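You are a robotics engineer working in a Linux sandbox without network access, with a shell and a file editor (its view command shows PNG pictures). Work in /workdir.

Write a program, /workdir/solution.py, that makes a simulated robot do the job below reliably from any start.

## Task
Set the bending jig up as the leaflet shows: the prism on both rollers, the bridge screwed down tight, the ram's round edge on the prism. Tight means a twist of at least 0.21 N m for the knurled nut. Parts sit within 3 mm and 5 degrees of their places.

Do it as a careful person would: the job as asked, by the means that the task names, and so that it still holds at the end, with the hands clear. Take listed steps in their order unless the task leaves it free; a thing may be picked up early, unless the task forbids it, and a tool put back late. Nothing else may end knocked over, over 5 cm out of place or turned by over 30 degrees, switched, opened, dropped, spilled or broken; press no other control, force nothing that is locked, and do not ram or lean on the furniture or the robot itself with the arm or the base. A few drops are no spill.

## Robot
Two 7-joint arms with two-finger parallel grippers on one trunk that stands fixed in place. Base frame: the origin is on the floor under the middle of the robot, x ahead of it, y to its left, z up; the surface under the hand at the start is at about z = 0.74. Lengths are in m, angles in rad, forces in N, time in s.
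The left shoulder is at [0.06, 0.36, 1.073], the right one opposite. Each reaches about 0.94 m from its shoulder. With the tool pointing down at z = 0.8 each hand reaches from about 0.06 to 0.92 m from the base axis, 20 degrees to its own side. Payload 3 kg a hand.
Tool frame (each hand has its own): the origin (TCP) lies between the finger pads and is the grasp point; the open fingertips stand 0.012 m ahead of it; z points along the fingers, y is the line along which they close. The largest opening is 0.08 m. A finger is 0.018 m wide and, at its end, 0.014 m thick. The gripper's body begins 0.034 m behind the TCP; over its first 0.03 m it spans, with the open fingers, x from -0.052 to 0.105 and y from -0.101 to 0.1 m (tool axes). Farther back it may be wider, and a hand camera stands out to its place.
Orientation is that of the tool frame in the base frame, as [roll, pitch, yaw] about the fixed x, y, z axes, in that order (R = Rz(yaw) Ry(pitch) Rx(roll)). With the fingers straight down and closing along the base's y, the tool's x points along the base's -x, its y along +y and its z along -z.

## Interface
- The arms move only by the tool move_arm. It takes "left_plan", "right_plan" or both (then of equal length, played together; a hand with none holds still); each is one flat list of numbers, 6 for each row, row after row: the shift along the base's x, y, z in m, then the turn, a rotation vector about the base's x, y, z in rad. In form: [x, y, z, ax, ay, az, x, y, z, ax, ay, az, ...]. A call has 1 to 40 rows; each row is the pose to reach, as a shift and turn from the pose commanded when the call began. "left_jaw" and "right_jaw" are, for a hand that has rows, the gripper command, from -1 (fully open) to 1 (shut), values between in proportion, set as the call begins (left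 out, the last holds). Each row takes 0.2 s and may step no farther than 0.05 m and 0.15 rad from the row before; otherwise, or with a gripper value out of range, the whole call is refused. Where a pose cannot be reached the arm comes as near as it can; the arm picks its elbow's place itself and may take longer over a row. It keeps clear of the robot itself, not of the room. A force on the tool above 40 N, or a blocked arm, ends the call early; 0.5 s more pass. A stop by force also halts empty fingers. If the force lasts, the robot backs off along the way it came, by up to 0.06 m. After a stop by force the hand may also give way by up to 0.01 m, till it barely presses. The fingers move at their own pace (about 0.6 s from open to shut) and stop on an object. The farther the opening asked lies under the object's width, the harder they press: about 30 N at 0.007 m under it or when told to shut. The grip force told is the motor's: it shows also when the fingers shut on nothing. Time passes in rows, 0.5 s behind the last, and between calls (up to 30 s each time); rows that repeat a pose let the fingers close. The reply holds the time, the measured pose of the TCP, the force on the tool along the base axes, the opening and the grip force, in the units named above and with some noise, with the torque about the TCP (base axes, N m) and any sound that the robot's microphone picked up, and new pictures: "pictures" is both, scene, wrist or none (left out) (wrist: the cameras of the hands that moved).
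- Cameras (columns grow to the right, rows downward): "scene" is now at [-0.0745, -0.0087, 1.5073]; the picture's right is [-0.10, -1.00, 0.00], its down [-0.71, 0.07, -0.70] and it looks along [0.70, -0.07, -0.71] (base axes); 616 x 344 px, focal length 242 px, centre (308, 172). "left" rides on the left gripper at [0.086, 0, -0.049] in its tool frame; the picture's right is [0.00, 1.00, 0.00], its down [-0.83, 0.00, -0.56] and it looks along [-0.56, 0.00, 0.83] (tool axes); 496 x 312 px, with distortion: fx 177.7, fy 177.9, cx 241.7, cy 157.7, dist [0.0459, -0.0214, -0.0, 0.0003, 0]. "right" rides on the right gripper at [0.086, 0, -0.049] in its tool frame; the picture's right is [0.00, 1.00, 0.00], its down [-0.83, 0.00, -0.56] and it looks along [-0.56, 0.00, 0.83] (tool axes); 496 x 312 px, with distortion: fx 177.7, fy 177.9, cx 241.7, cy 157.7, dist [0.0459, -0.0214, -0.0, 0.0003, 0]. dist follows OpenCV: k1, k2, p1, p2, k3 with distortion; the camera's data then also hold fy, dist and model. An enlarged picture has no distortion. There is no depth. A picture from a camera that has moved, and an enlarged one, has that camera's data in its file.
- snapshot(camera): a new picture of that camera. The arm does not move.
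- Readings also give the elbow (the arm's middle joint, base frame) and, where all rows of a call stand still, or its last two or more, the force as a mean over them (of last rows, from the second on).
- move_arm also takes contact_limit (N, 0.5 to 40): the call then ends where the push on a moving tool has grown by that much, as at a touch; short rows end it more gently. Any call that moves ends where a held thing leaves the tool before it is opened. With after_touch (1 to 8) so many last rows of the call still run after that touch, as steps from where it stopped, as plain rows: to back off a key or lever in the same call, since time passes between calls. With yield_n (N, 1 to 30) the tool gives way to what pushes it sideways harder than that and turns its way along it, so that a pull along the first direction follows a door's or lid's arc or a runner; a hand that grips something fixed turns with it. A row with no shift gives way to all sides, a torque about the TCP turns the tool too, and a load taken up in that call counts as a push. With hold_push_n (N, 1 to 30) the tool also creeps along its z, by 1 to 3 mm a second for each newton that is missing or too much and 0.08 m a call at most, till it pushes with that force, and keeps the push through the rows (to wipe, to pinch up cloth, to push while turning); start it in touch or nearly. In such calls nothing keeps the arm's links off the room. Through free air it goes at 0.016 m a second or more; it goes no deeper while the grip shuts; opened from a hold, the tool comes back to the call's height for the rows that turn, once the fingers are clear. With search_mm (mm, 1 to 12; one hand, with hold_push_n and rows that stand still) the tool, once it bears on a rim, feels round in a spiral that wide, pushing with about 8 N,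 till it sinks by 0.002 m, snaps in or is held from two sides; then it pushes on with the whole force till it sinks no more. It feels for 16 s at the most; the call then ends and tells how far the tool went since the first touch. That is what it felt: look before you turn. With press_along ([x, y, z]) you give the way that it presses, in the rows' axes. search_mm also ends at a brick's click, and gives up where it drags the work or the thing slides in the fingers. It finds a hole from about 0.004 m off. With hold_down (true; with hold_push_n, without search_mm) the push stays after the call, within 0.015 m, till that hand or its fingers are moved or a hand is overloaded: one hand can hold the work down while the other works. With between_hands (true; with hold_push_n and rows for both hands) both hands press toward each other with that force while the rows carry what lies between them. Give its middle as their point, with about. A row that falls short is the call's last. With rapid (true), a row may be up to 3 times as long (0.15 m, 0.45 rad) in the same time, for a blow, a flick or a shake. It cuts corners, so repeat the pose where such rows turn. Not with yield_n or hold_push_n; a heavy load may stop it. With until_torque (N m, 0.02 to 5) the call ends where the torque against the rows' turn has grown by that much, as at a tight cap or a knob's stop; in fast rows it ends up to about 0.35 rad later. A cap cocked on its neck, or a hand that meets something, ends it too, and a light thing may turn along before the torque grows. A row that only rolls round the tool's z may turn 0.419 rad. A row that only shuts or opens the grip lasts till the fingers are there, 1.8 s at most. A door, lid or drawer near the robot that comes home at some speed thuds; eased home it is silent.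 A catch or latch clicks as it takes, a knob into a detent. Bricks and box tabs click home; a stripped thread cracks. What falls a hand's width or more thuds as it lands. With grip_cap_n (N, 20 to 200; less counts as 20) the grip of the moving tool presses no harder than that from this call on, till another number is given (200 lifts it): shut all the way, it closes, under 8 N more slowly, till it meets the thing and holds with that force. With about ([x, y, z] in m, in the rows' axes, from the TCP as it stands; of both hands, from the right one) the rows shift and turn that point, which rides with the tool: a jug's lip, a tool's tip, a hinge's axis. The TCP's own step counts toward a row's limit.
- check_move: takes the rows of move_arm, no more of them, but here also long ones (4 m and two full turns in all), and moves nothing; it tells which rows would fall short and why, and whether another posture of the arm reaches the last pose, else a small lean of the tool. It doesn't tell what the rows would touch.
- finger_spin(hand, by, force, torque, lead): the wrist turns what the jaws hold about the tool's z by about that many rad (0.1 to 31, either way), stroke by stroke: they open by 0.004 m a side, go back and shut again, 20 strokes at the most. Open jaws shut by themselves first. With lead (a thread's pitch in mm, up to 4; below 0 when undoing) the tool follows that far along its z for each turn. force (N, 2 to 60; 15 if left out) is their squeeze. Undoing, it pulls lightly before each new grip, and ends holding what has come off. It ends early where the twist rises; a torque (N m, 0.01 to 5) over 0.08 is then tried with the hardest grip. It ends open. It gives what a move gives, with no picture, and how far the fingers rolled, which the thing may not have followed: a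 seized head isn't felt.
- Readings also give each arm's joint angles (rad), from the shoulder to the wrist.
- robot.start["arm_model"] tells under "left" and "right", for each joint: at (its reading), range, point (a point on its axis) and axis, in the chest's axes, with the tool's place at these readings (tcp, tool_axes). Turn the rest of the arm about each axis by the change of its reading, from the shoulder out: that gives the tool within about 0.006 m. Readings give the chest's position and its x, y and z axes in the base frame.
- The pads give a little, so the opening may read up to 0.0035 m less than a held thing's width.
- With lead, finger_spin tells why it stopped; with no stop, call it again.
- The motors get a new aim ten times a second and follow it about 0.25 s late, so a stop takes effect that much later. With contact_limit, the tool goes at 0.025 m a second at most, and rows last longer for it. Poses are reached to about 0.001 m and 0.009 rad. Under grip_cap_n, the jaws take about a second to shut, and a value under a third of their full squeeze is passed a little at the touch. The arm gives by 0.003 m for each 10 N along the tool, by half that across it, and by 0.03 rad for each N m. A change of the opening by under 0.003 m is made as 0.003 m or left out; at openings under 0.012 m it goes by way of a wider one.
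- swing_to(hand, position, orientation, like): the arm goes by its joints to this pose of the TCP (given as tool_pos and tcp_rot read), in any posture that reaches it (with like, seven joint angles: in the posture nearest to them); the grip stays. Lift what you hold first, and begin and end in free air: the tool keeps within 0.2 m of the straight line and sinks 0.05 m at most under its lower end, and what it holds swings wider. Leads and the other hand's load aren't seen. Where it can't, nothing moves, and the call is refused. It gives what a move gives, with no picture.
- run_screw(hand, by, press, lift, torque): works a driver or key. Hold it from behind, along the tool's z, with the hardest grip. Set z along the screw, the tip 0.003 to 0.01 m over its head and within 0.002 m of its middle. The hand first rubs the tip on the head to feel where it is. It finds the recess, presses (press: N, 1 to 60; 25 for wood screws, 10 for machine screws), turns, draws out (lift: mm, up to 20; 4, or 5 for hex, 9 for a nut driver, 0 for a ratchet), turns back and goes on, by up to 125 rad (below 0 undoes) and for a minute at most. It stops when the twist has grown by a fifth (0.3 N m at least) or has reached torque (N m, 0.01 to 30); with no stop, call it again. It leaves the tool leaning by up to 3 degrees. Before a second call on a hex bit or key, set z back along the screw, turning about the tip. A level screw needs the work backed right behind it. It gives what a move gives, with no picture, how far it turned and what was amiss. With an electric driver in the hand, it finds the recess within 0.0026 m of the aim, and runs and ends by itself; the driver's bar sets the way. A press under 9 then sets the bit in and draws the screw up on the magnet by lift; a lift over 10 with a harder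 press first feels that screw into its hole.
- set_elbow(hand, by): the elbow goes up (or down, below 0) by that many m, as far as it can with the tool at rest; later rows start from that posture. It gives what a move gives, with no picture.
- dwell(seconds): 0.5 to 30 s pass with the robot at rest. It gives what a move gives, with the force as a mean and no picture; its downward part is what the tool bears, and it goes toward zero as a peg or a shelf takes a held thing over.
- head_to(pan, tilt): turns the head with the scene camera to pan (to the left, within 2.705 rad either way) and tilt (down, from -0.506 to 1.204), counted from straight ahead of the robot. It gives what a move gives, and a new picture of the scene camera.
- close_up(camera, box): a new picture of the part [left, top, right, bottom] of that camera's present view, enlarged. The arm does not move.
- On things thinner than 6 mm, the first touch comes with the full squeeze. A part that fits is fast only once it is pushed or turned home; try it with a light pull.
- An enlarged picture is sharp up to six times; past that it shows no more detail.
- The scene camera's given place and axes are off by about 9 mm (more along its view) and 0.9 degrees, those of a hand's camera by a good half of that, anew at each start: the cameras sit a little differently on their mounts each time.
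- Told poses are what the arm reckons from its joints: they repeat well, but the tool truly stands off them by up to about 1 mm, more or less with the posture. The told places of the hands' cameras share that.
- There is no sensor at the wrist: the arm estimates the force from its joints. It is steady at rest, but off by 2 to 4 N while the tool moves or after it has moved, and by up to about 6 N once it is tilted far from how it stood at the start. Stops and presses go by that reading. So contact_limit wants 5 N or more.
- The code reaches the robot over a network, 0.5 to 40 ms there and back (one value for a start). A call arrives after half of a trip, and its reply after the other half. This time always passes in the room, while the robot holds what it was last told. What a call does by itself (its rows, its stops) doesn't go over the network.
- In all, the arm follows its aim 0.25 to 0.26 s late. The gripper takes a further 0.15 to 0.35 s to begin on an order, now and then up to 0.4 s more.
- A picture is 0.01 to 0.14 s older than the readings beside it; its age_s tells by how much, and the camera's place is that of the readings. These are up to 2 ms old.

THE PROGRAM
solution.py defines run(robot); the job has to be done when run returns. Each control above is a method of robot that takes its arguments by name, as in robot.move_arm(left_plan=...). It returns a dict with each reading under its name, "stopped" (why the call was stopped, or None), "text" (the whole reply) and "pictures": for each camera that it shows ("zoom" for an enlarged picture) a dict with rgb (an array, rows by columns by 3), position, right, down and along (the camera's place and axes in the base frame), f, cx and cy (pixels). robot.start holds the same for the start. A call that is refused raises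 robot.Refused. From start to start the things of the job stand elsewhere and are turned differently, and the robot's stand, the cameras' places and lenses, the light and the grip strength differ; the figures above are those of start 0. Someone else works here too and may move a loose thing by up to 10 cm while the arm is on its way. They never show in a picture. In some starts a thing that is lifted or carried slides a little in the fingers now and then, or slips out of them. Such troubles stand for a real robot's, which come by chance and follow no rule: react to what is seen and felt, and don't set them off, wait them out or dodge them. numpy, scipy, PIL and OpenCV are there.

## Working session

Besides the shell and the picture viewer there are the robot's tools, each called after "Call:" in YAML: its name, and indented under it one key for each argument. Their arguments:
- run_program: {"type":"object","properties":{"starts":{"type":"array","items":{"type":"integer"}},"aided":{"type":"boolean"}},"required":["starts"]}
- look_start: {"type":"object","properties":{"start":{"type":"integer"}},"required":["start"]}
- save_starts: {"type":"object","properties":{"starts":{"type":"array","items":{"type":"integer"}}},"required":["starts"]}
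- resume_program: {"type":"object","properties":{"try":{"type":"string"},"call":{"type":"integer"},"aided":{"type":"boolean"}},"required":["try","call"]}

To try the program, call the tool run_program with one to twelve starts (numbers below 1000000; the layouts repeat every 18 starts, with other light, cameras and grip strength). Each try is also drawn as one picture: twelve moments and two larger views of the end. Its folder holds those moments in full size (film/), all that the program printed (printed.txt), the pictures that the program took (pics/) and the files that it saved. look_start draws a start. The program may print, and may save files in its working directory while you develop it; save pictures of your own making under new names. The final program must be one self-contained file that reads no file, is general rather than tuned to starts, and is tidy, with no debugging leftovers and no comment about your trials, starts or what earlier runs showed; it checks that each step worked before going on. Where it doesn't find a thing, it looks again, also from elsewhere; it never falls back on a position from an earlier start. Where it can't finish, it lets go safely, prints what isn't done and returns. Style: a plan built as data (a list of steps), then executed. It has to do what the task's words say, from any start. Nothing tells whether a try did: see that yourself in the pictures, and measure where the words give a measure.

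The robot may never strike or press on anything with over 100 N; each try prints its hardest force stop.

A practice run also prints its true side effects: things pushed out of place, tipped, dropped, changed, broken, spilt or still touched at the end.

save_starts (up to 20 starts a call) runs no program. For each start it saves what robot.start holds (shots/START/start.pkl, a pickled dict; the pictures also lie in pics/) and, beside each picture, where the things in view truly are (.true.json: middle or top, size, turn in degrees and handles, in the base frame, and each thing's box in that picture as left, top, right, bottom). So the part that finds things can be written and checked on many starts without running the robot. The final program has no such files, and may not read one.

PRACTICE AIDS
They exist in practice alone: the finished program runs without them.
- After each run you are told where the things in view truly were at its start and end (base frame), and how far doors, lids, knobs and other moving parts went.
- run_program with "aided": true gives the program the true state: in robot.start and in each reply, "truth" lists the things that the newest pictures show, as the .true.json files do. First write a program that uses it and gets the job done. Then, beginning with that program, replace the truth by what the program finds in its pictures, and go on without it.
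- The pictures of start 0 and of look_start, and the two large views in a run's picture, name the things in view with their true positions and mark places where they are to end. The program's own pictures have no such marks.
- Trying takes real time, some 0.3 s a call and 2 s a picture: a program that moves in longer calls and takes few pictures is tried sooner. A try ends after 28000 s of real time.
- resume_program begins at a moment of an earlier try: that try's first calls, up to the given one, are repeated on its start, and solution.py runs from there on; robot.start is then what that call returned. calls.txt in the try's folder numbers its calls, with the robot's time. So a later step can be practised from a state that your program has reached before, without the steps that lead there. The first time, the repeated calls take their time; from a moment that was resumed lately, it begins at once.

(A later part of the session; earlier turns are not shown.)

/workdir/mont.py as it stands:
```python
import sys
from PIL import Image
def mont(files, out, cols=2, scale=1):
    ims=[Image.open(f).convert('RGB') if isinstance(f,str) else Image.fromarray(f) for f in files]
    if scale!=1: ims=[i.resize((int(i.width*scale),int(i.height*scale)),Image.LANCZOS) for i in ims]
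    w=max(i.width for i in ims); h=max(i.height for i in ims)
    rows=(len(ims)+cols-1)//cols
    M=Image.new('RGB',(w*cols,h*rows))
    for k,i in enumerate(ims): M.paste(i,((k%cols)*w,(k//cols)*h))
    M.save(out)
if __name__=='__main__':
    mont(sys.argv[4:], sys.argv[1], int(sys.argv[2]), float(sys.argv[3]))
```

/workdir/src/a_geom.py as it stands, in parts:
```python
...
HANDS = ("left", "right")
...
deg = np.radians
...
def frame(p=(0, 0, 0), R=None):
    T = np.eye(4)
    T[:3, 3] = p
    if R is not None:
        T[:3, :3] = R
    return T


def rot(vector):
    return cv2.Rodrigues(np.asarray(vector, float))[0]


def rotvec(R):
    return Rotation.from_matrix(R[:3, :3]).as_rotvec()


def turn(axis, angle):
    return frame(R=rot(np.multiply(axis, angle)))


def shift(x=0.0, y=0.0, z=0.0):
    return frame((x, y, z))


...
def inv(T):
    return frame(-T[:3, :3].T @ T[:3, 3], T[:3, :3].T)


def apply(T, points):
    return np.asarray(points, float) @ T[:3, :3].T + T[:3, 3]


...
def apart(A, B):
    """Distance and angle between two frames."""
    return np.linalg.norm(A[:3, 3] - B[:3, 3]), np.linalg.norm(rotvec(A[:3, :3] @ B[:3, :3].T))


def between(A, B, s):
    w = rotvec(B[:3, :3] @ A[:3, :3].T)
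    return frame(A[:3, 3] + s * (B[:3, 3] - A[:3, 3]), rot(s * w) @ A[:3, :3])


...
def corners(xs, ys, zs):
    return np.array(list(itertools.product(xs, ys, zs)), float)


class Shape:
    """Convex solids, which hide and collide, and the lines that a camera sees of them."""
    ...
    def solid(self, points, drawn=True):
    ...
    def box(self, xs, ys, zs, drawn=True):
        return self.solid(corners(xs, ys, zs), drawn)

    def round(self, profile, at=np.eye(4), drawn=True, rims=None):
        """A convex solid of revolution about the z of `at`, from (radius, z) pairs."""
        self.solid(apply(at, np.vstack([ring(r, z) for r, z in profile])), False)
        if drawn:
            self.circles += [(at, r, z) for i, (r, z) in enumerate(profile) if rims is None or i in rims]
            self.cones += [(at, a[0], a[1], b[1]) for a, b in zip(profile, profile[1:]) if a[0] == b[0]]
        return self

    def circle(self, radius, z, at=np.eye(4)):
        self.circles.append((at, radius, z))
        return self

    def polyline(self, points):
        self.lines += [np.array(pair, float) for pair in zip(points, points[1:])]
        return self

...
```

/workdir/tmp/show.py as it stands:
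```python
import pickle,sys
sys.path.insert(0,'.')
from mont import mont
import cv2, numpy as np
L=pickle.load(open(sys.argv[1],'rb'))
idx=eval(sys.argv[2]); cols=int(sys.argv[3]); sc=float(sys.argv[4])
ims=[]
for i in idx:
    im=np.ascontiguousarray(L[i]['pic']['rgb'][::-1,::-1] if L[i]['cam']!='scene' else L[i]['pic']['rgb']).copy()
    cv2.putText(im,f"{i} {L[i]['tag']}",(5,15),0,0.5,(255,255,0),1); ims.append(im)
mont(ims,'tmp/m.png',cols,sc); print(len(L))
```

```bash
cd /workdir
cat > src/b_models.py <<'EOF'


# ---------------------------------------------------------------- the things of the job
# Each lies in its own frame with z up from its underside. The jig's x runs along the prism, its y along the bridge.

POST_Y, SPAN_X = 0.048, 0.05
ROLLER_Z, PRISM_Z, BRIDGE_Z, NUT_Z, RAM_Z, STUD_Z = 0.039, 0.044, 0.1043, 0.1223, 0.084, 0.14
HOLDER_FLOOR = 0.005
CAMERA = frame((0.086, 0, -0.0485), rot(-0.5975 * Y) @ rot(np.pi / 2 * Z))


def rectangle(x, y, z):
    return [(-x, -y, z), (x, -y, z), (x, y, z), (-x, y, z), (-x, -y, z)]


def jig_shape():
    s = Shape().box((-0.095, 0.095), (-0.065, 0.065), (0, 0.016))
    for k in (-1, 1):
        post, x = shift(y=k * POST_Y), k * SPAN_X
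        s.round([(0.0089, 0.016), (0.0089, BRIDGE_Z)], post, rims=[1])
        s.round([(0.005, BRIDGE_Z), (0.005, 0.1213)], post, rims=[0])
        s.round([(0.004, 0.1213), (0.004, 0.138), (0.003, STUD_Z)], post, rims=[2])
        s.box((x - 0.004, x + 0.004), (-0.024, 0.024), (0.016, 0.034))
        for j in (-1, 1):
            s.box((x - 0.011, x + 0.011), (j * 0.0308, j * 0.034), (0.016, 0.042))
            s.box((x - 0.011, x + 0.011), (j * 0.024, j * 0.0308), (0.016, 0.034))
            for i in (-1, 1):
                s.box((x + i * 0.0056, x + i * 0.011), (j * 0.024, j * 0.0308), (0.034, 0.042))
        for px, py in ((0.072, 0.024), (0.072, -0.024), (0.084, 0)):
            s.round([(0.003, 0.016), (0.003, 0.0527), (0.0012, 0.0543)], shift(k * px, py), rims=[1])
    return s


def board_shape():
    s = Shape().box((-0.07, 0.07), (-0.075, 0.075), (0, 0.0078))
    for y in (-0.057, -0.013):
        s.box((-0.055, 0.055), (y - 0.003, y + 0.003), (0.0078, 0.0157))
        for x in (-0.038, -0.022, 0.022, 0.038):
            s.box((x - 0.002, x + 0.002), (y - 0.003, y + 0.003), (0.0157, 0.02), drawn=False)
    for x in (-0.03, 0.03):
        s.round([(0.003, 0.0078), (0.003, 0.015)], shift(x, 0.045))
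    return s


def bridge_shape():
    s = Shape().box((-0.016, 0.016), (-0.063, 0.063), (0, 0.018))
    for z in (0, 0.018):
        s.polyline(rectangle(0.008, 0.0226, z)).circle(0.0054, z, shift(y=POST_Y)).circle(0.0054, z, shift(y=-POST_Y))
    return s


def ram_shape():
    nose = [(0.005 * np.cos(a), 0.005 - 0.005 * np.sin(a)) for a in np.linspace(0.2, np.pi / 2, 5)]
    side = [(k * x, z) for x, z in [(0.0075, 0.062), (0.0075, 0.012)] + nose for k in (-1, 1)]
    s = Shape().solid(np.array([(x, y, z) for x, z in side for y in (-0.0218, 0.0218)]))
    s.polyline([(0, -0.0218, 0), (0, 0.0218, 0)])
    return s.round([(0.012, 0.062), (0.012, 0.0742), (0.0096, 0.077)])


def nut_shape():
    s = Shape().round([(0.0138, 0.005), (0.0138, 0.015)]).round([(0.008, 0), (0.008, 0.005)], rims=[0])
    return s.circle(0.0042, 0.015).circle(0.0042, 0)


SHAPES = {
    "jig": jig_shape(),
    "board": board_shape(),
    "holder": Shape().box((-0.025, 0.025), (-0.04, 0.04), (0, 0.028)).polyline(rectangle(0.008, 0.023, 0.028)),
    "roller": Shape().round([(0.005, -0.03), (0.005, 0.03)], shift(z=0.005) @ turn(X, np.pi / 2)),
    "prism": Shape().box((-0.08, 0.08), (-0.02, 0.02), (0, 0.04)),
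    "bridge": bridge_shape(),
    "nut": nut_shape(),
    "ram": ram_shape(),
}


def body_shape():
    """The gripper without its fingers, in the tool's frame."""
    s = Shape().solid(np.vstack([corners((-0.016, 0.016), (-0.095, 0.095), (-0.034,)),
                                 corners((-0.02, 0.02), (-0.101, 0.101), (-0.04, -0.1))]), False)
    s.box((-0.052, -0.028), (-0.016, 0.016), (-0.081, -0.044), False)
    s.solid(apply(CAMERA, corners((-0.015, 0.015), (-0.014, 0.014), (-0.028, 0.002))), False)
    s.solid(np.vstack([corners((0.025,), (-0.006, 0.006), (-0.104, -0.088)),
                       corners((0.08,), (-0.006, 0.006), (-0.08, -0.064))]), False)
    s.round([(0.032, -0.11), (0.032, -0.09)], drawn=False).round([(0.045, -0.19), (0.045, -0.11)], drawn=False)
    return s.box((-0.022, 0.022), (-0.104, 0.104), (-0.14, -0.1), False)


def finger_shape(gap):
    """Both fingers at an opening; the lines are the dark pads' edges that the hand's camera sees."""
    s, g = Shape(), gap / 2
    for k in (-1, 1):
        s.box((-0.0088, 0.0088), (k * g, k * (g + 0.0142)), (-0.0055, 0.012), False)
        s.solid(np.vstack([corners((-0.0088, 0.0088), (k * (g + 0.007), k * (g + 0.0142)), (-0.0055,)),
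                           corners((-0.0105, 0.0105), (k * (g + 0.01), k * (g + 0.026)), (-0.023, -0.034))]), False)
        inner, outer = k * (g + 0.002), k * (g + 0.0097)
        s.polyline([(0.0088, inner, 0.012), (0.0088, outer, 0.012), (0.0088, outer, -0.0055), (0.0088, inner, -0.0055)])
        s.polyline([(-0.0088, inner, -0.0055), (-0.0088, k * (g + 0.007), -0.0055)])
    return s


BODY = body_shape()
EOF
cat > tmp/exp_base.py <<'EOF'

import pickle
def down(p,yaw,tilt=0.0,roll=0.0):
    return frame(p,rot(Z*yaw)@rot(Y*-tilt)@rot(X*roll)@np.diag([-1.,1,-1]))
class D:
    def __init__(s,robot):
        s.r=robot; s.last=robot.start; s.log=[]; s.qlog=[]; s.truth=robot.start.get('truth')
    def tool(s,h):
        return frame(s.last[h+'_tool_pos'],Rotation.from_euler('xyz',s.last[h+'_tcp_rot']).as_matrix())
    def say(s,h,tag,goal=None):
        r=s.last; e='' if goal is None else f"err {np.round((s.tool(h)[:3,3]-goal[:3,3])*1000,1)} {np.round(rotvec(s.tool(h)@inv(goal)),3)}"
        extra=[l for l in r['text'].split('\n') if not l.startswith(('clock','left_','right_','chest','head','left joints','right joints'))]
        print(tag,r['clock'],r[h+'_tool_pos'],e,'F',r[h+'_wrist_force'],'T',r[h+'_torque'],'gap',r[h+'_finger_gap'],r[h+'_finger_force'],'STOP '+str(r['stopped']) if r['stopped'] else '',extra)
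    def go(s,h,*goals,step=0.03,tag='go',gap=None,hold=1,**kw):
        T0=s.tool(h); P=[T0]; q0=s.last[h+'_joint angles']
        for g in goals:
            d,a=apart(P[-1],g); n=int(max(1,np.ceil(d/step),np.ceil(a/0.14))); A=P[-1]
            P+=[between(A,g,(i+1)/n) for i in range(n)]
        P=P[1:]+[P[-1]]*hold
        if gap is not None: kw[h+'_jaw']=float(1-gap/0.04)
        while P:
            rows=[np.r_[T[:3,3]-T0[:3,3],rotvec(T@inv(T0))] for T in P[:40]]
            s.last=s.r.move_arm(**{h+'_plan':np.ravel(rows).tolist()},**kw)
            s.qlog.append((h,q0,P[:40],s.last[h+'_joint angles'])); q0=s.last[h+'_joint angles']
            T0=P[:40][-1]; P=P[40:]
            if s.last['stopped']: break
        s.say(h,tag,goals[-1])
    def rel(s,h,rows,tag='rel',gap=None,**kw):
        if gap is not None: kw[h+'_jaw']=float(1-gap/0.04)
        s.last=s.r.move_arm(**{h+'_plan':np.ravel(rows).astype(float).tolist()},**kw); s.say(h,tag)
    def jaw(s,h,gap,**kw): s.rel(h,[[0]*6]*3,'jaw',gap=gap,**kw)
    def snap(s,cam,box=None,tag=''):
        r=s.r.snapshot(camera=cam) if box is None else s.r.close_up(camera=cam,box=box)
        s.truth=r.get('truth')
        s.log.append(dict(cam=cam,tag=tag,pic=r['pictures'][cam if box is None else 'zoom'],tool={h:s.tool(h) for h in HANDS},gap={h:s.last[h+'_finger_gap'] for h in HANDS},truth=s.truth))
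        if s.truth: print('   truth',tag,[(t['name'][-6:],t['centre'],t['yaw'],t['tilt']) for t in s.truth if tag and tag.split()[0] in t['name']])
        s.save()
    def get(s,name): return [t for t in s.truth if name in t['name']]
    def save(s): pickle.dump(s.log,open('log.pkl','wb')); pickle.dump(s.qlog,open('qlog.pkl','wb'))
def wrap(a,c=0,per=np.pi): return (a-c+per/2)%per-per/2+c
HB=[110,150,375,312]
EOF
cat > tmp/e1.py <<'EOF'
def run(robot):
    d=D(robot); J=np.array([0.658,-0.01,0.74])
    h='left'
    for p,side in (([0.632,0.227],-1),([0.645,0.287],1)):
        yaw=deg(-13)
        d.go(h,down([*p,0.85],yaw),gap=0.03); d.go(h,down([*p,0.764],yaw),step=0.015); d.jaw(h,0); d.go(h,down([*p,0.9],yaw))
        d.snap(h,HB,'roller held')
        P=J+[0,side*0.05,0.042]
        d.go(h,down(P+[0,0,0.12],0)); d.go(h,down(P+[0,0,0.015],0),step=0.015,contact_limit=8); d.snap(h,HB,'roller above')
        d.go(h,down(P+[0,0,-0.003],0),step=0.002,contact_limit=6,tag='touch'); d.jaw(h,0.018); d.go(h,down(P+[0,0,0.03],0),step=.01); d.snap(h,HB,'roller set'); d.go(h,down(P+[0,0,0.13],0))
    d.go(h,down([0.45,0.4,1.0],0))
    h='right'
    c=np.array([0.498,-0.177]); yaw=deg(72); u=np.array([np.cos(yaw),np.sin(yaw)])
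    p=c-0.035*u
    d.go(h,down([*p,0.86],yaw+np.pi/2-np.pi/2),gap=0.07); d.go(h,down([*p,0.762],yaw),step=0.015); d.jaw(h,0); d.go(h,down([*p,0.80],yaw),step=0.005); d.snap('scene',[280,130,420,220],'prism held')
    d.go(h,down([*p,0.90],yaw)); d.snap(h,None,'prism held')
    P=J+[0,-0.035,0.044+0.022]
    d.go(h,down(P+[0,0,0.11],np.pi/2)); d.go(h,down(P+[0,0,0.02],np.pi/2),step=0.015,contact_limit=8); d.snap(h,None,'prism above'); d.snap('scene',[260,100,380,180],'prism above')
    d.go(h,down(P+[0,0,-0.003],np.pi/2),step=0.002,contact_limit=8,tag='touch'); d.jaw(h,0.05); d.go(h,down(P+[0,0,0.12],np.pi/2),step=.015); d.snap(h,None,'prism set')
    p=[0.633,-0.182]; yaw=deg(-10)
    d.go(h,down([*p,0.92],yaw),gap=0.06); d.go(h,down([*p,0.754],yaw),step=0.015); d.jaw(h,0); d.go(h,down([*p,0.92],yaw)); d.snap(h,None,'bridge held')
    P=J+[0,0,0.1043+0.014]
    d.go(h,down(P+[0,0,0.06],0)); d.go(h,down(P+[0,0,0.04],0),step=0.015,contact_limit=8); d.snap(h,None,'bridge above')
    d.go(h,down(P+[0,0,-0.003],0),step=0.002,contact_limit=8,tag='touch'); d.jaw(h,0.05); d.go(h,down(P+[0,0,0.08],0),step=.015); d.snap(h,None,'bridge set')
    d.go(h,down([0.5,-0.35,1.0],0)); d.snap('scene',[260,100,380,180],'bridge set')
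EOF
cat > exp.sh <<'EOF'
cat src/a_geom.py src/b_models.py tmp/exp_base.py $1 > solution.py
EOF
sh exp.sh tmp/e1.py
```

```text
(no output)
```

Call:
run_program:
  starts: [10]
  aided: true

```text
start 10: the program ran to its end; ended at 95 s after 56 calls; force stops 2, the hardest at 44 N; side effects: none; picture: runs/006_start10/film.png
truly, at the start (base frame, m): support roller middle [0.645, 0.287, 0.761], turned -103.0 degrees; support roller middle [0.632, 0.227, 0.761], turned -103.0 degrees; concrete prism middle [0.498, -0.177, 0.76], turned 72.0 degrees; blue bridge middle [0.633, -0.182, 0.749], turned 80.0 degrees; loading ram middle [0.668, -0.413, 0.75], turned 95.0 degrees; knurled nut middle [0.462, 0.264, 0.747], turned -79.0 degrees; knurled nut middle [0.712, 0.119, 0.747], turned -12.0 degrees; parts board middle [0.673, 0.249, 0.75], turned -103.0 degrees; wooden holder middle [0.693, -0.3, 0.754], turned -90.0 degrees; bending jig base middle [0.658, -0.01, 0.81], turned -90.0 degrees; leaflet middle [0.91, 0.015, 0.873], turned -94.0 degrees
truly, at the end (base frame, m): support roller middle [0.658, 0.04, 0.78], turned -90.0 degrees; support roller middle [0.658, -0.06, 0.78], turned -90.0 degrees; concrete prism middle [0.451, -0.112, 0.76], turned 76.0 degrees; blue bridge middle [0.658, -0.01, 0.854], turned 90.0 degrees; loading ram middle [0.668, -0.413, 0.75], turned 95.0 degrees; knurled nut middle [0.462, 0.264, 0.747], turned -79.0 degrees; knurled nut middle [0.712, 0.119, 0.747], turned -12.0 degrees; wooden holder middle [0.693, -0.3, 0.754], turned -90.0 degrees; parts board middle [0.673, 0.251, 0.75], turned -103.0 degrees; bending jig base middle [0.658, -0.01, 0.81], turned -90.0 degrees
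.7] T [0.0, -0.25, 0.03] gap 0.06 0.0  ['stops so far: 1, the hardest at 44 N']
go 76.6 [0.633, -0.1814, 0.7606] err [0.  0.6 6.6] [ 0.002 -0.     0.002] F [-1.1, -1.9, -2.9] T [0.25, -0.06, 0.16] gap 0.06 0.1 STOP stopped in row 13 (right hand): the force on the tool passed its limit at 40 N (the readings are from after the stop); the commanded pose is now the measured one ['stops so far: 2, the hardest at 44 N', 'stopped in row 13 (right hand): the force on the tool passed its limit at 40 N (the readings are from after the stop); the commanded pose is now the measured one']
jaw 78.3 [0.633, -0.1811, 0.7606]  F [-1.0, -1.9, -3.1] T [0.25, -0.13, 0.12] gap 0.0316 38.1  ['stops so far: 2, the hardest at 44 N']
go 80.3 [0.6328, -0.182, 0.9202] err [-0.2  0.   0.2] [-0.005  0.006  0.002] F [-0.2, 0.3, -4.1] T [0.17, 0.01, 0.01] gap 0.0316 38.2  ['stops so far: 2, the hardest at 44 N']
   truth bridge held [('bridge', [0.633, -0.182, 0.909], 80.0, 1)]
go 82.2 [0.6579, -0.0099, 0.9179] err [-0.1  0.1 -0.4] [-0.001 -0.001 -0.007] F [-1.8, -0.1, -3.0] T [-0.01, -0.24, 0.1] gap 0.0316 37.9  ['stops so far: 2, the hardest at 44 N']
go 83.7 [0.6584, -0.01, 0.8986] err [0.4 0.  0.3] [-0.002 -0.002  0.002] F [-0.3, -0.4, -2.7] T [0.13, -0.05, 0.17] gap 0.0316 38.1  ['stops so far: 2, the hardest at 44 N']
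   truth bridge above [('bridge', [0.658, -0.01, 0.887], 90.0, 0)]
touch 88.4 [0.6587, -0.0098, 0.8655] err [ 0.7  0.2 10.2] [-0.    -0.002  0.002] F [0.5, -0.2, -1.3] T [0.09, 0.14, 0.17] gap 0.0316 37.8 STOP stopped in row 21 (right hand): the force on the tool changed by as much as was asked; the commanded pose now lies on the row's line, as far along as the tool got ['stops so far: 2, the hardest at 44 N', "stopped in row 21 (right hand): the force on the tool changed by as much as was asked; the commanded pose now lies on the row's line, as far along as the tool got"]
jaw 89.9 [0.658, -0.0099, 0.8653]  F [0.9, 0.4, -1.8] T [0.09, 0.21, 0.1] gap 0.0496 0.0  ['stops so far: 2, the hardest at 44 N']
go 91.6 [0.6575, -0.0102, 0.9391] err [-0.5 -0.2  0.8] [0.002 0.004 0.002] F [-0.8, 1.3, -2.4] T [-0.08, 0.06, -0.1] gap 0.0496 0.0  ['stops so far: 2, the hardest at 44 N']
   truth bridge set [('bridge', [0.658, -0.01, 0.854], 90.0, 0)]
go 95.0 [0.5, -0.3501, 0.9997] err [ 0.  -0.1 -0.3] [0.002 0.004 0.002] F [-0.6, 1.4, -1.2] T [-0.11, 0.05, 0.0] gap 0.0496 0.1  ['stops so far: 2, the hardest at 44 N']
   truth bridge set [('bridge', [0.658, -0.01, 0.854], 90.0, 0)]
```

```bash
cd /workdir; sed -i "s/'right joints'))\]/'right joints','stop'))]/; s/'STOP '+str(r\['stopped'\]) if/'STOP '+str(r['stopped'])[:110] if/" tmp/exp_base.py; sed "s/\['stops so.*//" runs/006_start10/printed.txt | cut -c1-230 | head -42; python3 tmp/show.py runs/006_start10/log.pkl "[0,1,2,6,7,8,10,11,12,13,14,15]" 4 0.8
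```

```text
go 1.9 [0.6321, 0.2272, 0.8499] err [ 0.1  0.2 -0.1] [0.002 0.004 0.   ] F [-1.2, 1.7, 1.0] T [-0.2, -0.02, -0.11] gap 0.0302 0.1  []
go 3.9 [0.632, 0.2268, 0.7642] err [ 0.  -0.2  0.2] [ 0.001 -0.003  0.   ] F [-1.0, -0.3, 1.0] T [0.03, -0.06, -0.05] gap 0.0302 0.1  []
jaw 5.4 [0.632, 0.2274, 0.7643]  F [-1.9, -0.5, 2.3] T [-0.02, -0.02, 0.02] gap 0.0086 38.8  []
go 7.1 [0.6317, 0.2264, 0.8995] err [-0.3 -0.6 -0.5] [0.004 0.001 0.   ] F [-0.6, -1.2, -1.6] T [0.22, 0.08, -0.1] gap 0.0086 37.8  []
   truth roller held [('roller', [0.645, 0.287, 0.761], -103.0, 90), ('roller', [0.632, 0.227, 0.896], -103.0, 89)]
go 9.8 [0.6578, -0.0599, 0.9019] err [-0.2  0.1 -0.1] [-0.005 -0.004 -0.009] F [0.8, 0.0, -0.2] T [-0.04, 0.08, 0.05] gap 0.0086 38.3  []
go 14.8 [0.658, -0.0599, 0.7974] err [0.  0.1 0.4] [0.001 0.002 0.011] F [-0.4, 1.0, 0.9] T [-0.17, -0.17, -0.06] gap 0.0086 38.6  []
   truth roller above [('roller', [0.645, 0.287, 0.761], -103.0, 90), ('roller', [0.659, -0.06, 0.794], -90.0, 89)]
touch 17.0 [0.6583, -0.06, 0.7875] err [0.3 0.  8.5] [-0.     0.002  0.002] F [-0.5, 3.2, -0.2] T [-0.31, 0.05, -0.17] gap 0.0086 38.4 STOP stopped in row 9 (left hand): the force on the tool changed by as much as was asked; the c
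jaw 18.4 [0.6582, -0.06, 0.7874]  F [-0.5, 2.9, 0.1] T [-0.24, 0.09, -0.16] gap 0.0186 0.1  []
go 19.7 [0.658, -0.06, 0.8118] err [ 0.   0.  -0.2] [-0.     0.002  0.002] F [1.6, 1.4, 0.8] T [-0.09, 0.24, -0.12] gap 0.0186 0.2  []
   truth roller set [('roller', [0.645, 0.287, 0.761], -103.0, 90), ('roller', [0.658, -0.06, 0.78], -90.0, 90)]
go 21.2 [0.6583, -0.0597, 0.9129] err [0.3 0.3 0.9] [ 0.    -0.002 -0.007] F [-2.5, -0.8, 0.8] T [0.06, -0.11, -0.02] gap 0.0186 0.2  []
go 24.3 [0.6448, 0.2871, 0.8487] err [-0.2  0.1 -1.3] [ 0.003 -0.005  0.003] F [0.3, 0.3, -0.1] T [-0.16, 0.17, 0.01] gap 0.0296 0.0  []
go 26.2 [0.6453, 0.2869, 0.7647] err [ 0.3 -0.1  0.7] [ 0.003 -0.003  0.003] F [0.5, 1.6, 1.6] T [-0.03, 0.15, -0.17] gap 0.0296 0.0  []
jaw 27.8 [0.6453, 0.2868, 0.7648]  F [0.4, 2.3, 1.0] T [-0.25, 0.21, -0.11] gap 0.0086 37.4  []
go 29.5 [0.6447, 0.287, 0.8996] err [-0.3  0.  -0.4] [-0.005  0.001 -0.004] F [0.6, 0.1, -1.2] T [-0.1, 0.17, -0.22] gap 0.0086 37.7  []
   truth roller held [('roller', [0.645, 0.287, 0.896], -103.0, 90), ('roller', [0.658, -0.06, 0.78], -90.0, 90)]
go 32.2 [0.6582, 0.0398, 0.9024] err [ 0.2 -0.2  0.4] [ 0.002 -0.    -0.001] F [-0.7, 1.6, -0.6] T [-0.14, 0.04, -0.01] gap 0.0086 38.3  []
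go 37.2 [0.6582, 0.04, 0.797] err [0.2 0.  0. ] [ 0.002 -0.    -0.001] F [-1.2, 1.0, 1.2] T [-0.04, -0.07, -0.13] gap 0.0086 37.6  []
   truth roller above [('roller', [0.658, 0.041, 0.793], -90.0, 90), ('roller', [0.658, -0.06, 0.78], -90.0, 90)]
touch 39.3 [0.6582, 0.0398, 0.7875] err [ 0.2 -0.2  8.5] [0.002 0.    0.009] F [0.5, 1.2, 2.0] T [-0.06, 0.21, -0.17] gap 0.0086 37.6 STOP stopped in row 8 (left hand): the force on the tool changed by as much as was asked; the co
jaw 40.8 [0.6582, 0.0398, 0.7874]  F [0.4, 1.0, 1.8] T [-0.05, 0.19, -0.15] gap 0.0186 0.1  []
go 42.1 [0.6584, 0.0399, 0.8116] err [ 0.4 -0.1 -0.4] [0.002 0.    0.   ] F [1.0, -0.1, -0.3] T [-0.04, 0.13, -0.14] gap 0.0186 0.1  []
   truth roller set [('roller', [0.658, 0.04, 0.78], -90.0, 90), ('roller', [0.658, -0.06, 0.78], -90.0, 90)]
go 43.7 [0.6574, 0.0402, 0.9123] err [-0.6  0.2  0.3] [0.002 0.    0.   ] F [0.3, -1.4, 1.1] T [0.13, 0.12, -0.12] gap 0.0186 0.0  []
go 47.4 [0.4495, 0.4, 0.9998] err [-0.5  0.  -0.2] [-0.004  0.    -0.004] F [0.0, 1.3, 0.5] T [-0.13, -0.01, -0.13] gap 0.0186 0.1  []
go 49.9 [0.4865, -0.2101, 0.8601] err [-0.7  0.2  0.1] [-0.001  0.002 -0.004] F [0.6, 0.1, -1.9] T [0.07, -0.1, 0.08] gap 0.07 0.0  []
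go 51.9 [0.4894, -0.2107, 0.7914] err [ 2.2 -0.4 29.4] [0.008 0.019 0.009] F [-2.3, 0.2, 1.7] T [0.02, -0.13, 0.18] gap 0.07 0.5 STOP stopped in row 8 (right hand): the force on the tool passed its limit at 44 N (the readings are 
jaw 53.6 [0.489, -0.2111, 0.7916]  F [-1.7, 0.4, -0.9] T [-0.01, -0.15, 0.19] gap 0.0 29.8  
go 54.7 [0.4877, -0.2098, 0.7997] err [ 0.5  0.5 -0.3] [ 0.002 -0.001 -0.005] F [-1.1, 0.8, -1.9] T [-0.1, -0.15, 0.05] gap 0.0 29.7  
   truth prism held [(' prism', [0.451, -0.112, 0.76], 76.0, 0)]
go 56.3 [0.4869, -0.2108, 0.8997] err [-0.3 -0.5 -0.3] [-0.004  0.003  0.004] F [-1.1, -0.1, 0.3] T [0.13, -0.01, 0.03] gap 0.0 29.8  
   truth prism held [(' prism', [0.451, -0.112, 0.76], 76.0, 0)]
go 58.6 [0.6584, -0.0449, 0.9159] err [ 0.4  0.1 -0.1] [-0.    -0.002 -0.003] F [-0.6, -0.6, -2.3] T [0.09, -0.06, 0.14] gap 0.0 29.7  
go 63.0 [0.6578, -0.0447, 0.826] err [-0.2  0.3 -0. ] [ 0.002 -0.002 -0.003] F [-0.4, 0.7, 1.0] T [0.07, -0.13, 0.21] gap 0.0 29.7  
   truth prism above [(' prism', [0.451, -0.112, 0.76], 76.0, 0)]
   truth prism above [(' prism', [0.451, -0.112, 0.76], 76.0, 0)]
touch 66.1 [0.6577, -0.046, 0.8031] err [-0.3 -1.   0.1] [ 0.002 -0.002  0.005] F [-1.5, -0.2, -0.2] T [0.13, -0.11, 0.1] gap 0.0 29.7  
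jaw 67.7 [0.6576, -0.046, 0.8031]  F [-1.5, -0.2, -0.2] T [0.14, -0.11, 0.1] gap 0.05 0.0  
go 70.2 [0.6589, -0.0445, 0.9263] err [0.9 0.5 0.3] [-0.004  0.004 -0.002] F [-2.4, -0.3, -1.0] T [0.11, -0.22, -0.04] gap 0.05 0.0  
   truth prism set [(' prism', [0.451, -0.112, 0.76], 76.0, 0)]Traceback (most recent call last):
  File "/workdir/tmp/show.py", line 9, in <module>
    im=np.ascontiguousarray(L[i]['pic']['rgb'][::-1,::-1] if L[i]['cam']!='scene' else L[i]['pic']['rgb']).copy()
                                                             ~^^^
IndexError: list index out of range
```

View /workdir/tmp/m.png

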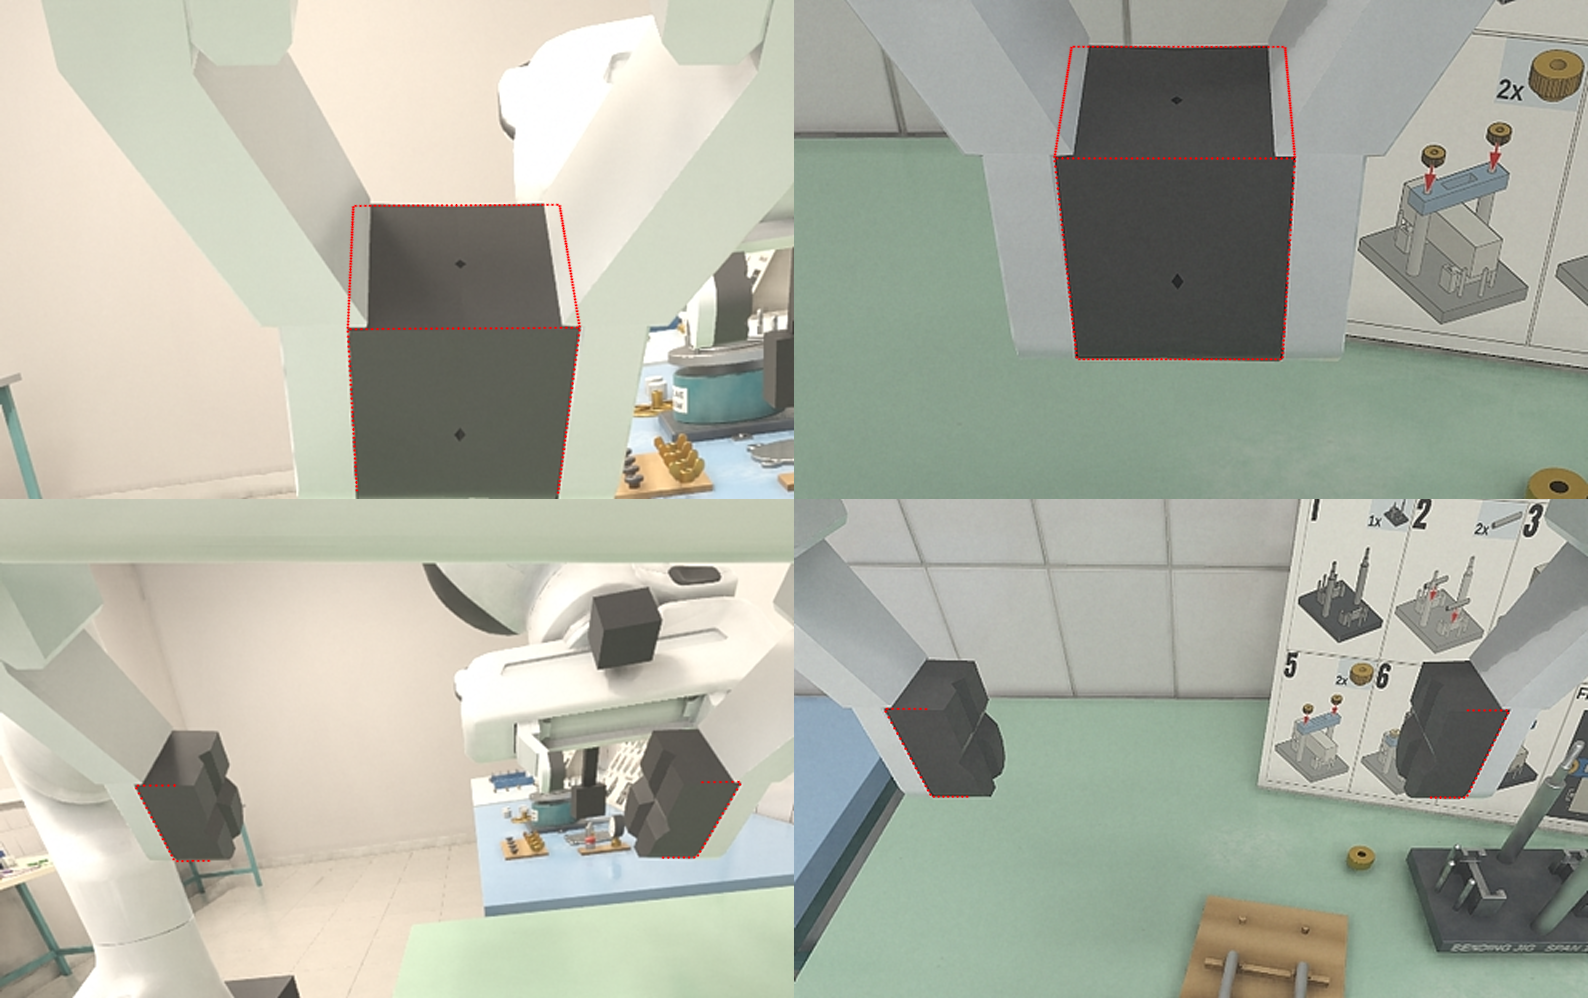

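```bash
cd /workdir; sed -n 22,30p runs/006_start10/calls.txt; cat > tmp/e2.py <<'EOF'
def run(robot):
    d=D(robot); J=np.array([0.658,-0.01,0.74])
    h='right'
    d.go(h,down([0.48,-0.2,0.9],deg(72)),gap=0.07); d.go(h,down([0.48,-0.2,0.85],deg(72))); d.snap(h,None,'prism')
    t=d.get('prism')[0]; c=np.array(t['centre'][:2]); yaw=deg(t['yaw']); u=np.array([np.cos(yaw),np.sin(yaw)])
    p=c-0.035*u
    d.go(h,down([*p,0.83],yaw),gap=0.07); d.go(h,down([*p,0.762],yaw),step=0.015,contact_limit=10); d.jaw(h,0); d.go(h,down([*p,0.80],yaw),step=0.005); d.snap('scene',[280,130,420,220],'prism held')
    d.go(h,down([*p,0.90],yaw)); d.snap(h,None,'prism held')
    P=J+[0,-0.035,0.044+0.022]
    d.go(h,down(P+[0,0,0.11],np.pi/2)); d.go(h,down(P+[0,0,0.02],np.pi/2),step=0.015,contact_limit=8); d.snap(h,None,'prism above'); d.snap('scene',[260,100,380,180],'prism above')
    d.go(h,down(P+[0,0,-0.003],np.pi/2),step=0.002,contact_limit=8,tag='touch'); d.jaw(h,0.05); d.go(h,down(P+[0,0,0.12],np.pi/2),step=.015); d.snap(h,None,'prism set')
    p=[0.633,-0.182]; yaw=deg(-10)
    d.go(h,down([*p,0.92],yaw),gap=0.06); d.go(h,down([*p,0.762],yaw),step=0.015); d.jaw(h,0); d.go(h,down([*p,0.92],yaw)); d.snap(h,None,'bridge held')
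    P=J+[0,0,0.1043+0.022]
    d.go(h,down(P+[0,0,0.06],0)); d.go(h,down(P+[0,0,0.04],0),step=0.015,contact_limit=8); d.snap(h,None,'bridge above')
    d.go(h,down(P+[0,0,-0.003],0),step=0.002,contact_limit=8,tag='touch'); d.jaw(h,0.05); d.go(h,down(P+[0,0,0.08],0),step=.015); d.snap(h,None,'bridge set')
    d.go(h,down([0.5,-0.35,1.0],0))
    h='left'; p=[0.462,0.264]
    d.go(h,down([*p,0.82],0),gap=0.05); d.snap(h,None,'nut'); p=min(d.get('nut'),key=lambda t:t['centre'][0])['centre'][:2]
    d.go(h,down([*p,0.80],0)); d.go(h,down([*p,0.7545],0),step=0.015,contact_limit=10); d.jaw(h,0); d.go(h,down([*p,0.93],0)); d.snap(h,HB,'nut held')
    P=J+[-0.048,0,0.14+0.0145]
    d.go(h,down(P+[0,0,0.03],0)); d.go(h,down(P+[0,0,0.008],0)); d.snap(h,HB,'nut above')
    d.go(h,down(P+[0,0,-0.012],0),step=0.001,contact_limit=6,tag='touch'); d.snap(h,HB,'nut on')
    for i in range(3):
        d.last=robot.finger_spin(hand=h,by=[6.3,31,31][i],lead=1.25,torque=0.3); d.say(h,'spin'); d.snap(h,HB,'nut spun')
EOF
sh exp.sh tmp/e2.py
```

```text
22 39.3 s move_arm
23 40.8 s move_arm
24 42.1 s move_arm
25 42.1 s close_up
26 43.7 s move_arm
27 47.4 s move_arm
28 49.9 s move_arm
29 51.9 s move_arm
30 53.6 s move_arm
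```

Call:
resume_program:
  try: "006_start10"
  call: 27
  aided: true

```text
start 10: the program ran to its end; ended at 264 s after 49 calls; force stops 0; side effects: none; picture: runs/007_start10/film.png
truly, at the start (base frame, m): support roller middle [0.645, 0.287, 0.761], turned -103.0 degrees; support roller middle [0.632, 0.227, 0.761], turned -103.0 degrees; concrete prism middle [0.498, -0.177, 0.76], turned 72.0 degrees; blue bridge middle [0.633, -0.182, 0.749], turned 80.0 degrees; loading ram middle [0.668, -0.413, 0.75], turned 95.0 degrees; knurled nut middle [0.462, 0.264, 0.747], turned -79.0 degrees; knurled nut middle [0.712, 0.119, 0.747], turned -12.0 degrees; parts board middle [0.673, 0.249, 0.75], turned -103.0 degrees; wooden holder middle [0.693, -0.3, 0.754], turned -90.0 degrees; bending jig base middle [0.658, -0.01, 0.81], turned -90.0 degrees; leaflet middle [0.91, 0.015, 0.873], turned -94.0 degrees
truly, at the end (base frame, m): support roller middle [0.658, 0.04, 0.78], turned -90.0 degrees; support roller middle [0.658, -0.06, 0.78], turned -90.0 degrees; concrete prism middle [0.456, -0.111, 0.76], turned 73.0 degrees; blue bridge middle [0.658, -0.01, 0.854], turned 91.0 degrees; loading ram middle [0.668, -0.413, 0.75], turned 95.0 degrees; knurled nut middle [0.61, -0.01, 0.87], turned -96.0 degrees; knurled nut middle [0.712, 0.119, 0.747], turned -12.0 degrees; bending jig base middle [0.658, -0.01, 0.81], turned -90.0 degrees; leaflet middle [0.91, 0.015, 0.873], turned -94.0 degrees; parts board middle [0.673, 0.251, 0.75], turned -103.0 degrees; wooden holder middle [0.693, -0.3, 0.754], turned -90.0 degrees
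658, -0.01, 0.854], 91.0, 0)]
go 98.7 [0.5, -0.3504, 1.0002] err [ 0.  -0.4  0.2] [-0.004 -0.004 -0.005] F [-0.1, 1.6, -0.8] T [-0.02, 0.18, -0.02] gap 0.0496 0.1  []
go 101.1 [0.4621, 0.2635, 0.8196] err [ 0.1 -0.5 -0.4] [ 0.002 -0.002 -0.002] F [-0.7, 0.2, -0.6] T [0.0, 0.14, 0.06] gap 0.0496 0.0  []
   truth nut [('ed nut', [0.462, 0.264, 0.747], -79.0, 0), ('ed nut', [0.712, 0.119, 0.747], -12.0, 0)]
go 102.0 [0.4619, 0.2646, 0.8006] err [-0.1  0.6  0.6] [ 0.    -0.002  0.001] F [-1.2, 2.0, 1.0] T [-0.2, -0.05, -0.05] gap 0.0496 0.1  []
go 104.6 [0.4612, 0.2643, 0.7543] err [-0.8  0.3 -0.2] [ 0.    -0.002 -0.002] F [-0.4, -0.2, 1.4] T [-0.14, 0.16, 0.01] gap 0.0496 0.0  []
jaw 106.1 [0.4615, 0.2643, 0.7542]  F [-0.2, -0.1, 0.7] T [-0.06, 0.2, -0.05] gap 0.0267 37.7  []
go 108.0 [0.4622, 0.2638, 0.93] err [ 0.2 -0.2  0. ] [ 0.001 -0.002 -0.002] F [2.0, 0.7, -1.9] T [-0.07, 0.3, -0.2] gap 0.0267 37.8  []
   truth nut held [('ed nut', [0.463, 0.264, 0.923], -78.0, 1), ('ed nut', [0.712, 0.119, 0.747], -12.0, 0)]
go 111.0 [0.6101, -0.01, 0.925] err [0.1 0.  0.5] [-0.004 -0.004 -0.001] F [1.3, 2.1, 0.8] T [-0.31, 0.18, 0.04] gap 0.0267 38.1  []
go 111.9 [0.61, -0.0096, 0.9019] err [ 0.   0.4 -0.6] [ 0.001  0.002 -0.   ] F [0.0, -0.3, 0.3] T [0.02, 0.16, -0.12] gap 0.0267 38.3  []
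   truth nut above [('ed nut', [0.611, -0.009, 0.895], -78.0, 0), ('ed nut', [0.712, 0.119, 0.747], -12.0, 0)]
touch 116.3 [0.6094, -0.0105, 0.8849] err [-0.6 -0.5  2.4] [ 0.001  0.002 -0.   ] F [-1.5, -1.2, 2.0] T [0.3, 0.13, -0.03] gap 0.0267 38.1 STOP stopped in row 20 (left hand): the force on the tool changed by as much as was asked; the commanded pose now l []
   truth nut on [('ed nut', [0.61, -0.01, 0.878], -77.0, 0), ('ed nut', [0.712, 0.119, 0.747], -12.0, 0)]
spin 136.0 [0.6096, -0.0104, 0.8839]  F [-0.1, -0.8, -0.1] T [0.16, 0.09, 0.04] gap 0.0418 0.0  ['fingers rolled: 6.301', 'strokes: 3']
   truth nut spun [('ed nut', [0.61, -0.01, 0.877], -77.0, 0), ('ed nut', [0.712, 0.119, 0.747], -12.0, 0)]
spin 199.9 [0.6095, -0.0108, 0.8817]  F [-0.2, -0.8, 1.3] T [0.19, 0.06, -0.16] gap 0.0418 0.0  ['fingers rolled: 16.93', 'strokes: 6']
   truth nut spun [('ed nut', [0.61, -0.01, 0.873], 33.0, 0), ('ed nut', [0.712, 0.119, 0.747], -12.0, 0)]
spin 263.9 [0.61, -0.0108, 0.8801]  F [0.0, 0.5, -0.7] T [0.0, 0.13, 0.1] gap 0.0413 0.1  ['fingers rolled: 15.708', 'strokes: 6']
   truth nut spun [('ed nut', [0.61, -0.01, 0.87], -96.0, 0), ('ed nut', [0.712, 0.119, 0.747], -12.0, 0)]
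```

```bash
cd /workdir; cut -c1-200 runs/007_start10/printed.txt | head -20; ls -l --time-style=full-iso runs/007_start10/ | awk '{print $7,$9}' | tr '\n' ' '; python3 tmp/show.py runs/007_start10/log.pkl "[0,1,2,5,6,7,8,10,11,12,13,15]" 4 0.8
```

```text
go 49.9 [0.4796, -0.2002, 0.9006] err [-0.4 -0.2  0.6] [ 0.001 -0.004 -0.   ] F [0.3, 0.1, -1.7] T [0.07, -0.11, 0.1] gap 0.07 0.0  []
go 51.0 [0.4802, -0.1997, 0.8497] err [ 0.2  0.3 -0.3] [ 0.     0.007 -0.002] F [-1.5, 0.6, -2.0] T [0.1, -0.13, 0.09] gap 0.07 0.0  []
   truth prism [(' prism', [0.498, -0.177, 0.76], 72.0, 0)]
go 52.0 [0.487, -0.211, 0.83] err [-0.2 -0.7  0. ] [ 0.001 -0.002 -0.002] F [-2.1, 1.6, -0.7] T [-0.16, -0.15, 0.2] gap 0.07 0.0  []
go 54.4 [0.4874, -0.2102, 0.7925] err [ 0.2  0.1 30.5] [ 0.002 -0.    -0.002] F [-1.1, -0.2, -1.6] T [0.03, -0.08, 0.19] gap 0.07 0.0 STOP stopped in row 4 (right hand): the force on the tool changed 
jaw 56.4 [0.4875, -0.2104, 0.7925]  F [-0.7, -0.6, -1.8] T [-0.01, -0.02, 0.15] gap 0.0 26.4  []
go 57.5 [0.4871, -0.2103, 0.7995] err [-0.1 -0.  -0.5] [-0.005  0.     0.005] F [-0.5, 0.2, -1.0] T [0.0, 0.0, -0.02] gap 0.0 25.9  []
   truth prism held [(' prism', [0.456, -0.111, 0.76], 73.0, 0)]
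go 59.1 [0.4877, -0.2107, 0.9004] err [ 0.5 -0.4  0.4] [ 0.005 -0.     0.005] F [-1.2, -1.2, -1.5] T [0.23, -0.06, 0.1] gap 0.0 25.7  []
   truth prism held [(' prism', [0.456, -0.111, 0.76], 73.0, 0)]
go 61.4 [0.6577, -0.0449, 0.9152] err [-0.3  0.1 -0.8] [-0.002 -0.001 -0.007] F [-0.8, 0.3, 0.8] T [-0.03, -0.14, 0.01] gap 0.0 26.4  []
go 65.7 [0.6584, -0.0447, 0.8262] err [0.4 0.3 0.2] [-0. -0. -0.] F [-2.0, -0.7, -0.7] T [0.18, -0.18, 0.0] gap 0.0 26.0  []
   truth prism above [(' prism', [0.456, -0.111, 0.76], 73.0, 0)]
   truth prism above [(' prism', [0.456, -0.111, 0.76], 73.0, 0)]
touch 68.9 [0.6577, -0.0449, 0.8033] err [-0.3  0.1  0.3] [-0. -0. -0.] F [-1.7, -1.4, -0.9] T [0.2, -0.19, 0.16] gap 0.0 26.2  []
jaw 70.4 [0.6577, -0.045, 0.8034]  F [-1.7, -1.4, -0.9] T [0.2, -0.18, 0.16] gap 0.05 0.0  []
go 73.0 [0.6579, -0.045, 0.926] err [-0.1  0.   0. ] [-0. -0. -0.] F [-2.1, 0.9, -1.0] T [0.0, -0.16, -0.05] gap 0.05 0.0  []
   truth prism set [(' prism', [0.456, -0.111, 0.76], 73.0, 0)]
go 76.3 [0.6332, -0.1819, 0.9199] err [ 0.2  0.1 -0.1] [-0.    -0.003  0.007] F [-0.4, 0.5, -3.2] T [0.02, 0.04, 0.13] gap 0.06 0.1  []
go 79.2 [0.6331, -0.1822, 0.7617] err [ 0.1 -0.2 -0.3] [-0.001  0.002 -0.007] F [-1.3, -0.2, 0.0] T [-0.03, -0.15, 0.01] gap 0.06 0.1  []
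  00:00:00.000000000 calls.txt 10:21:42.933139305 film 00:00:00.000000000 film.png 10:21:33.449138905 log.pkl 10:21:33.430073906 pics 10:21:33.441138905 printed.txt 10:21:33.456613265 qlog.pkl 10:15:52.648231970 solution.py 16
```

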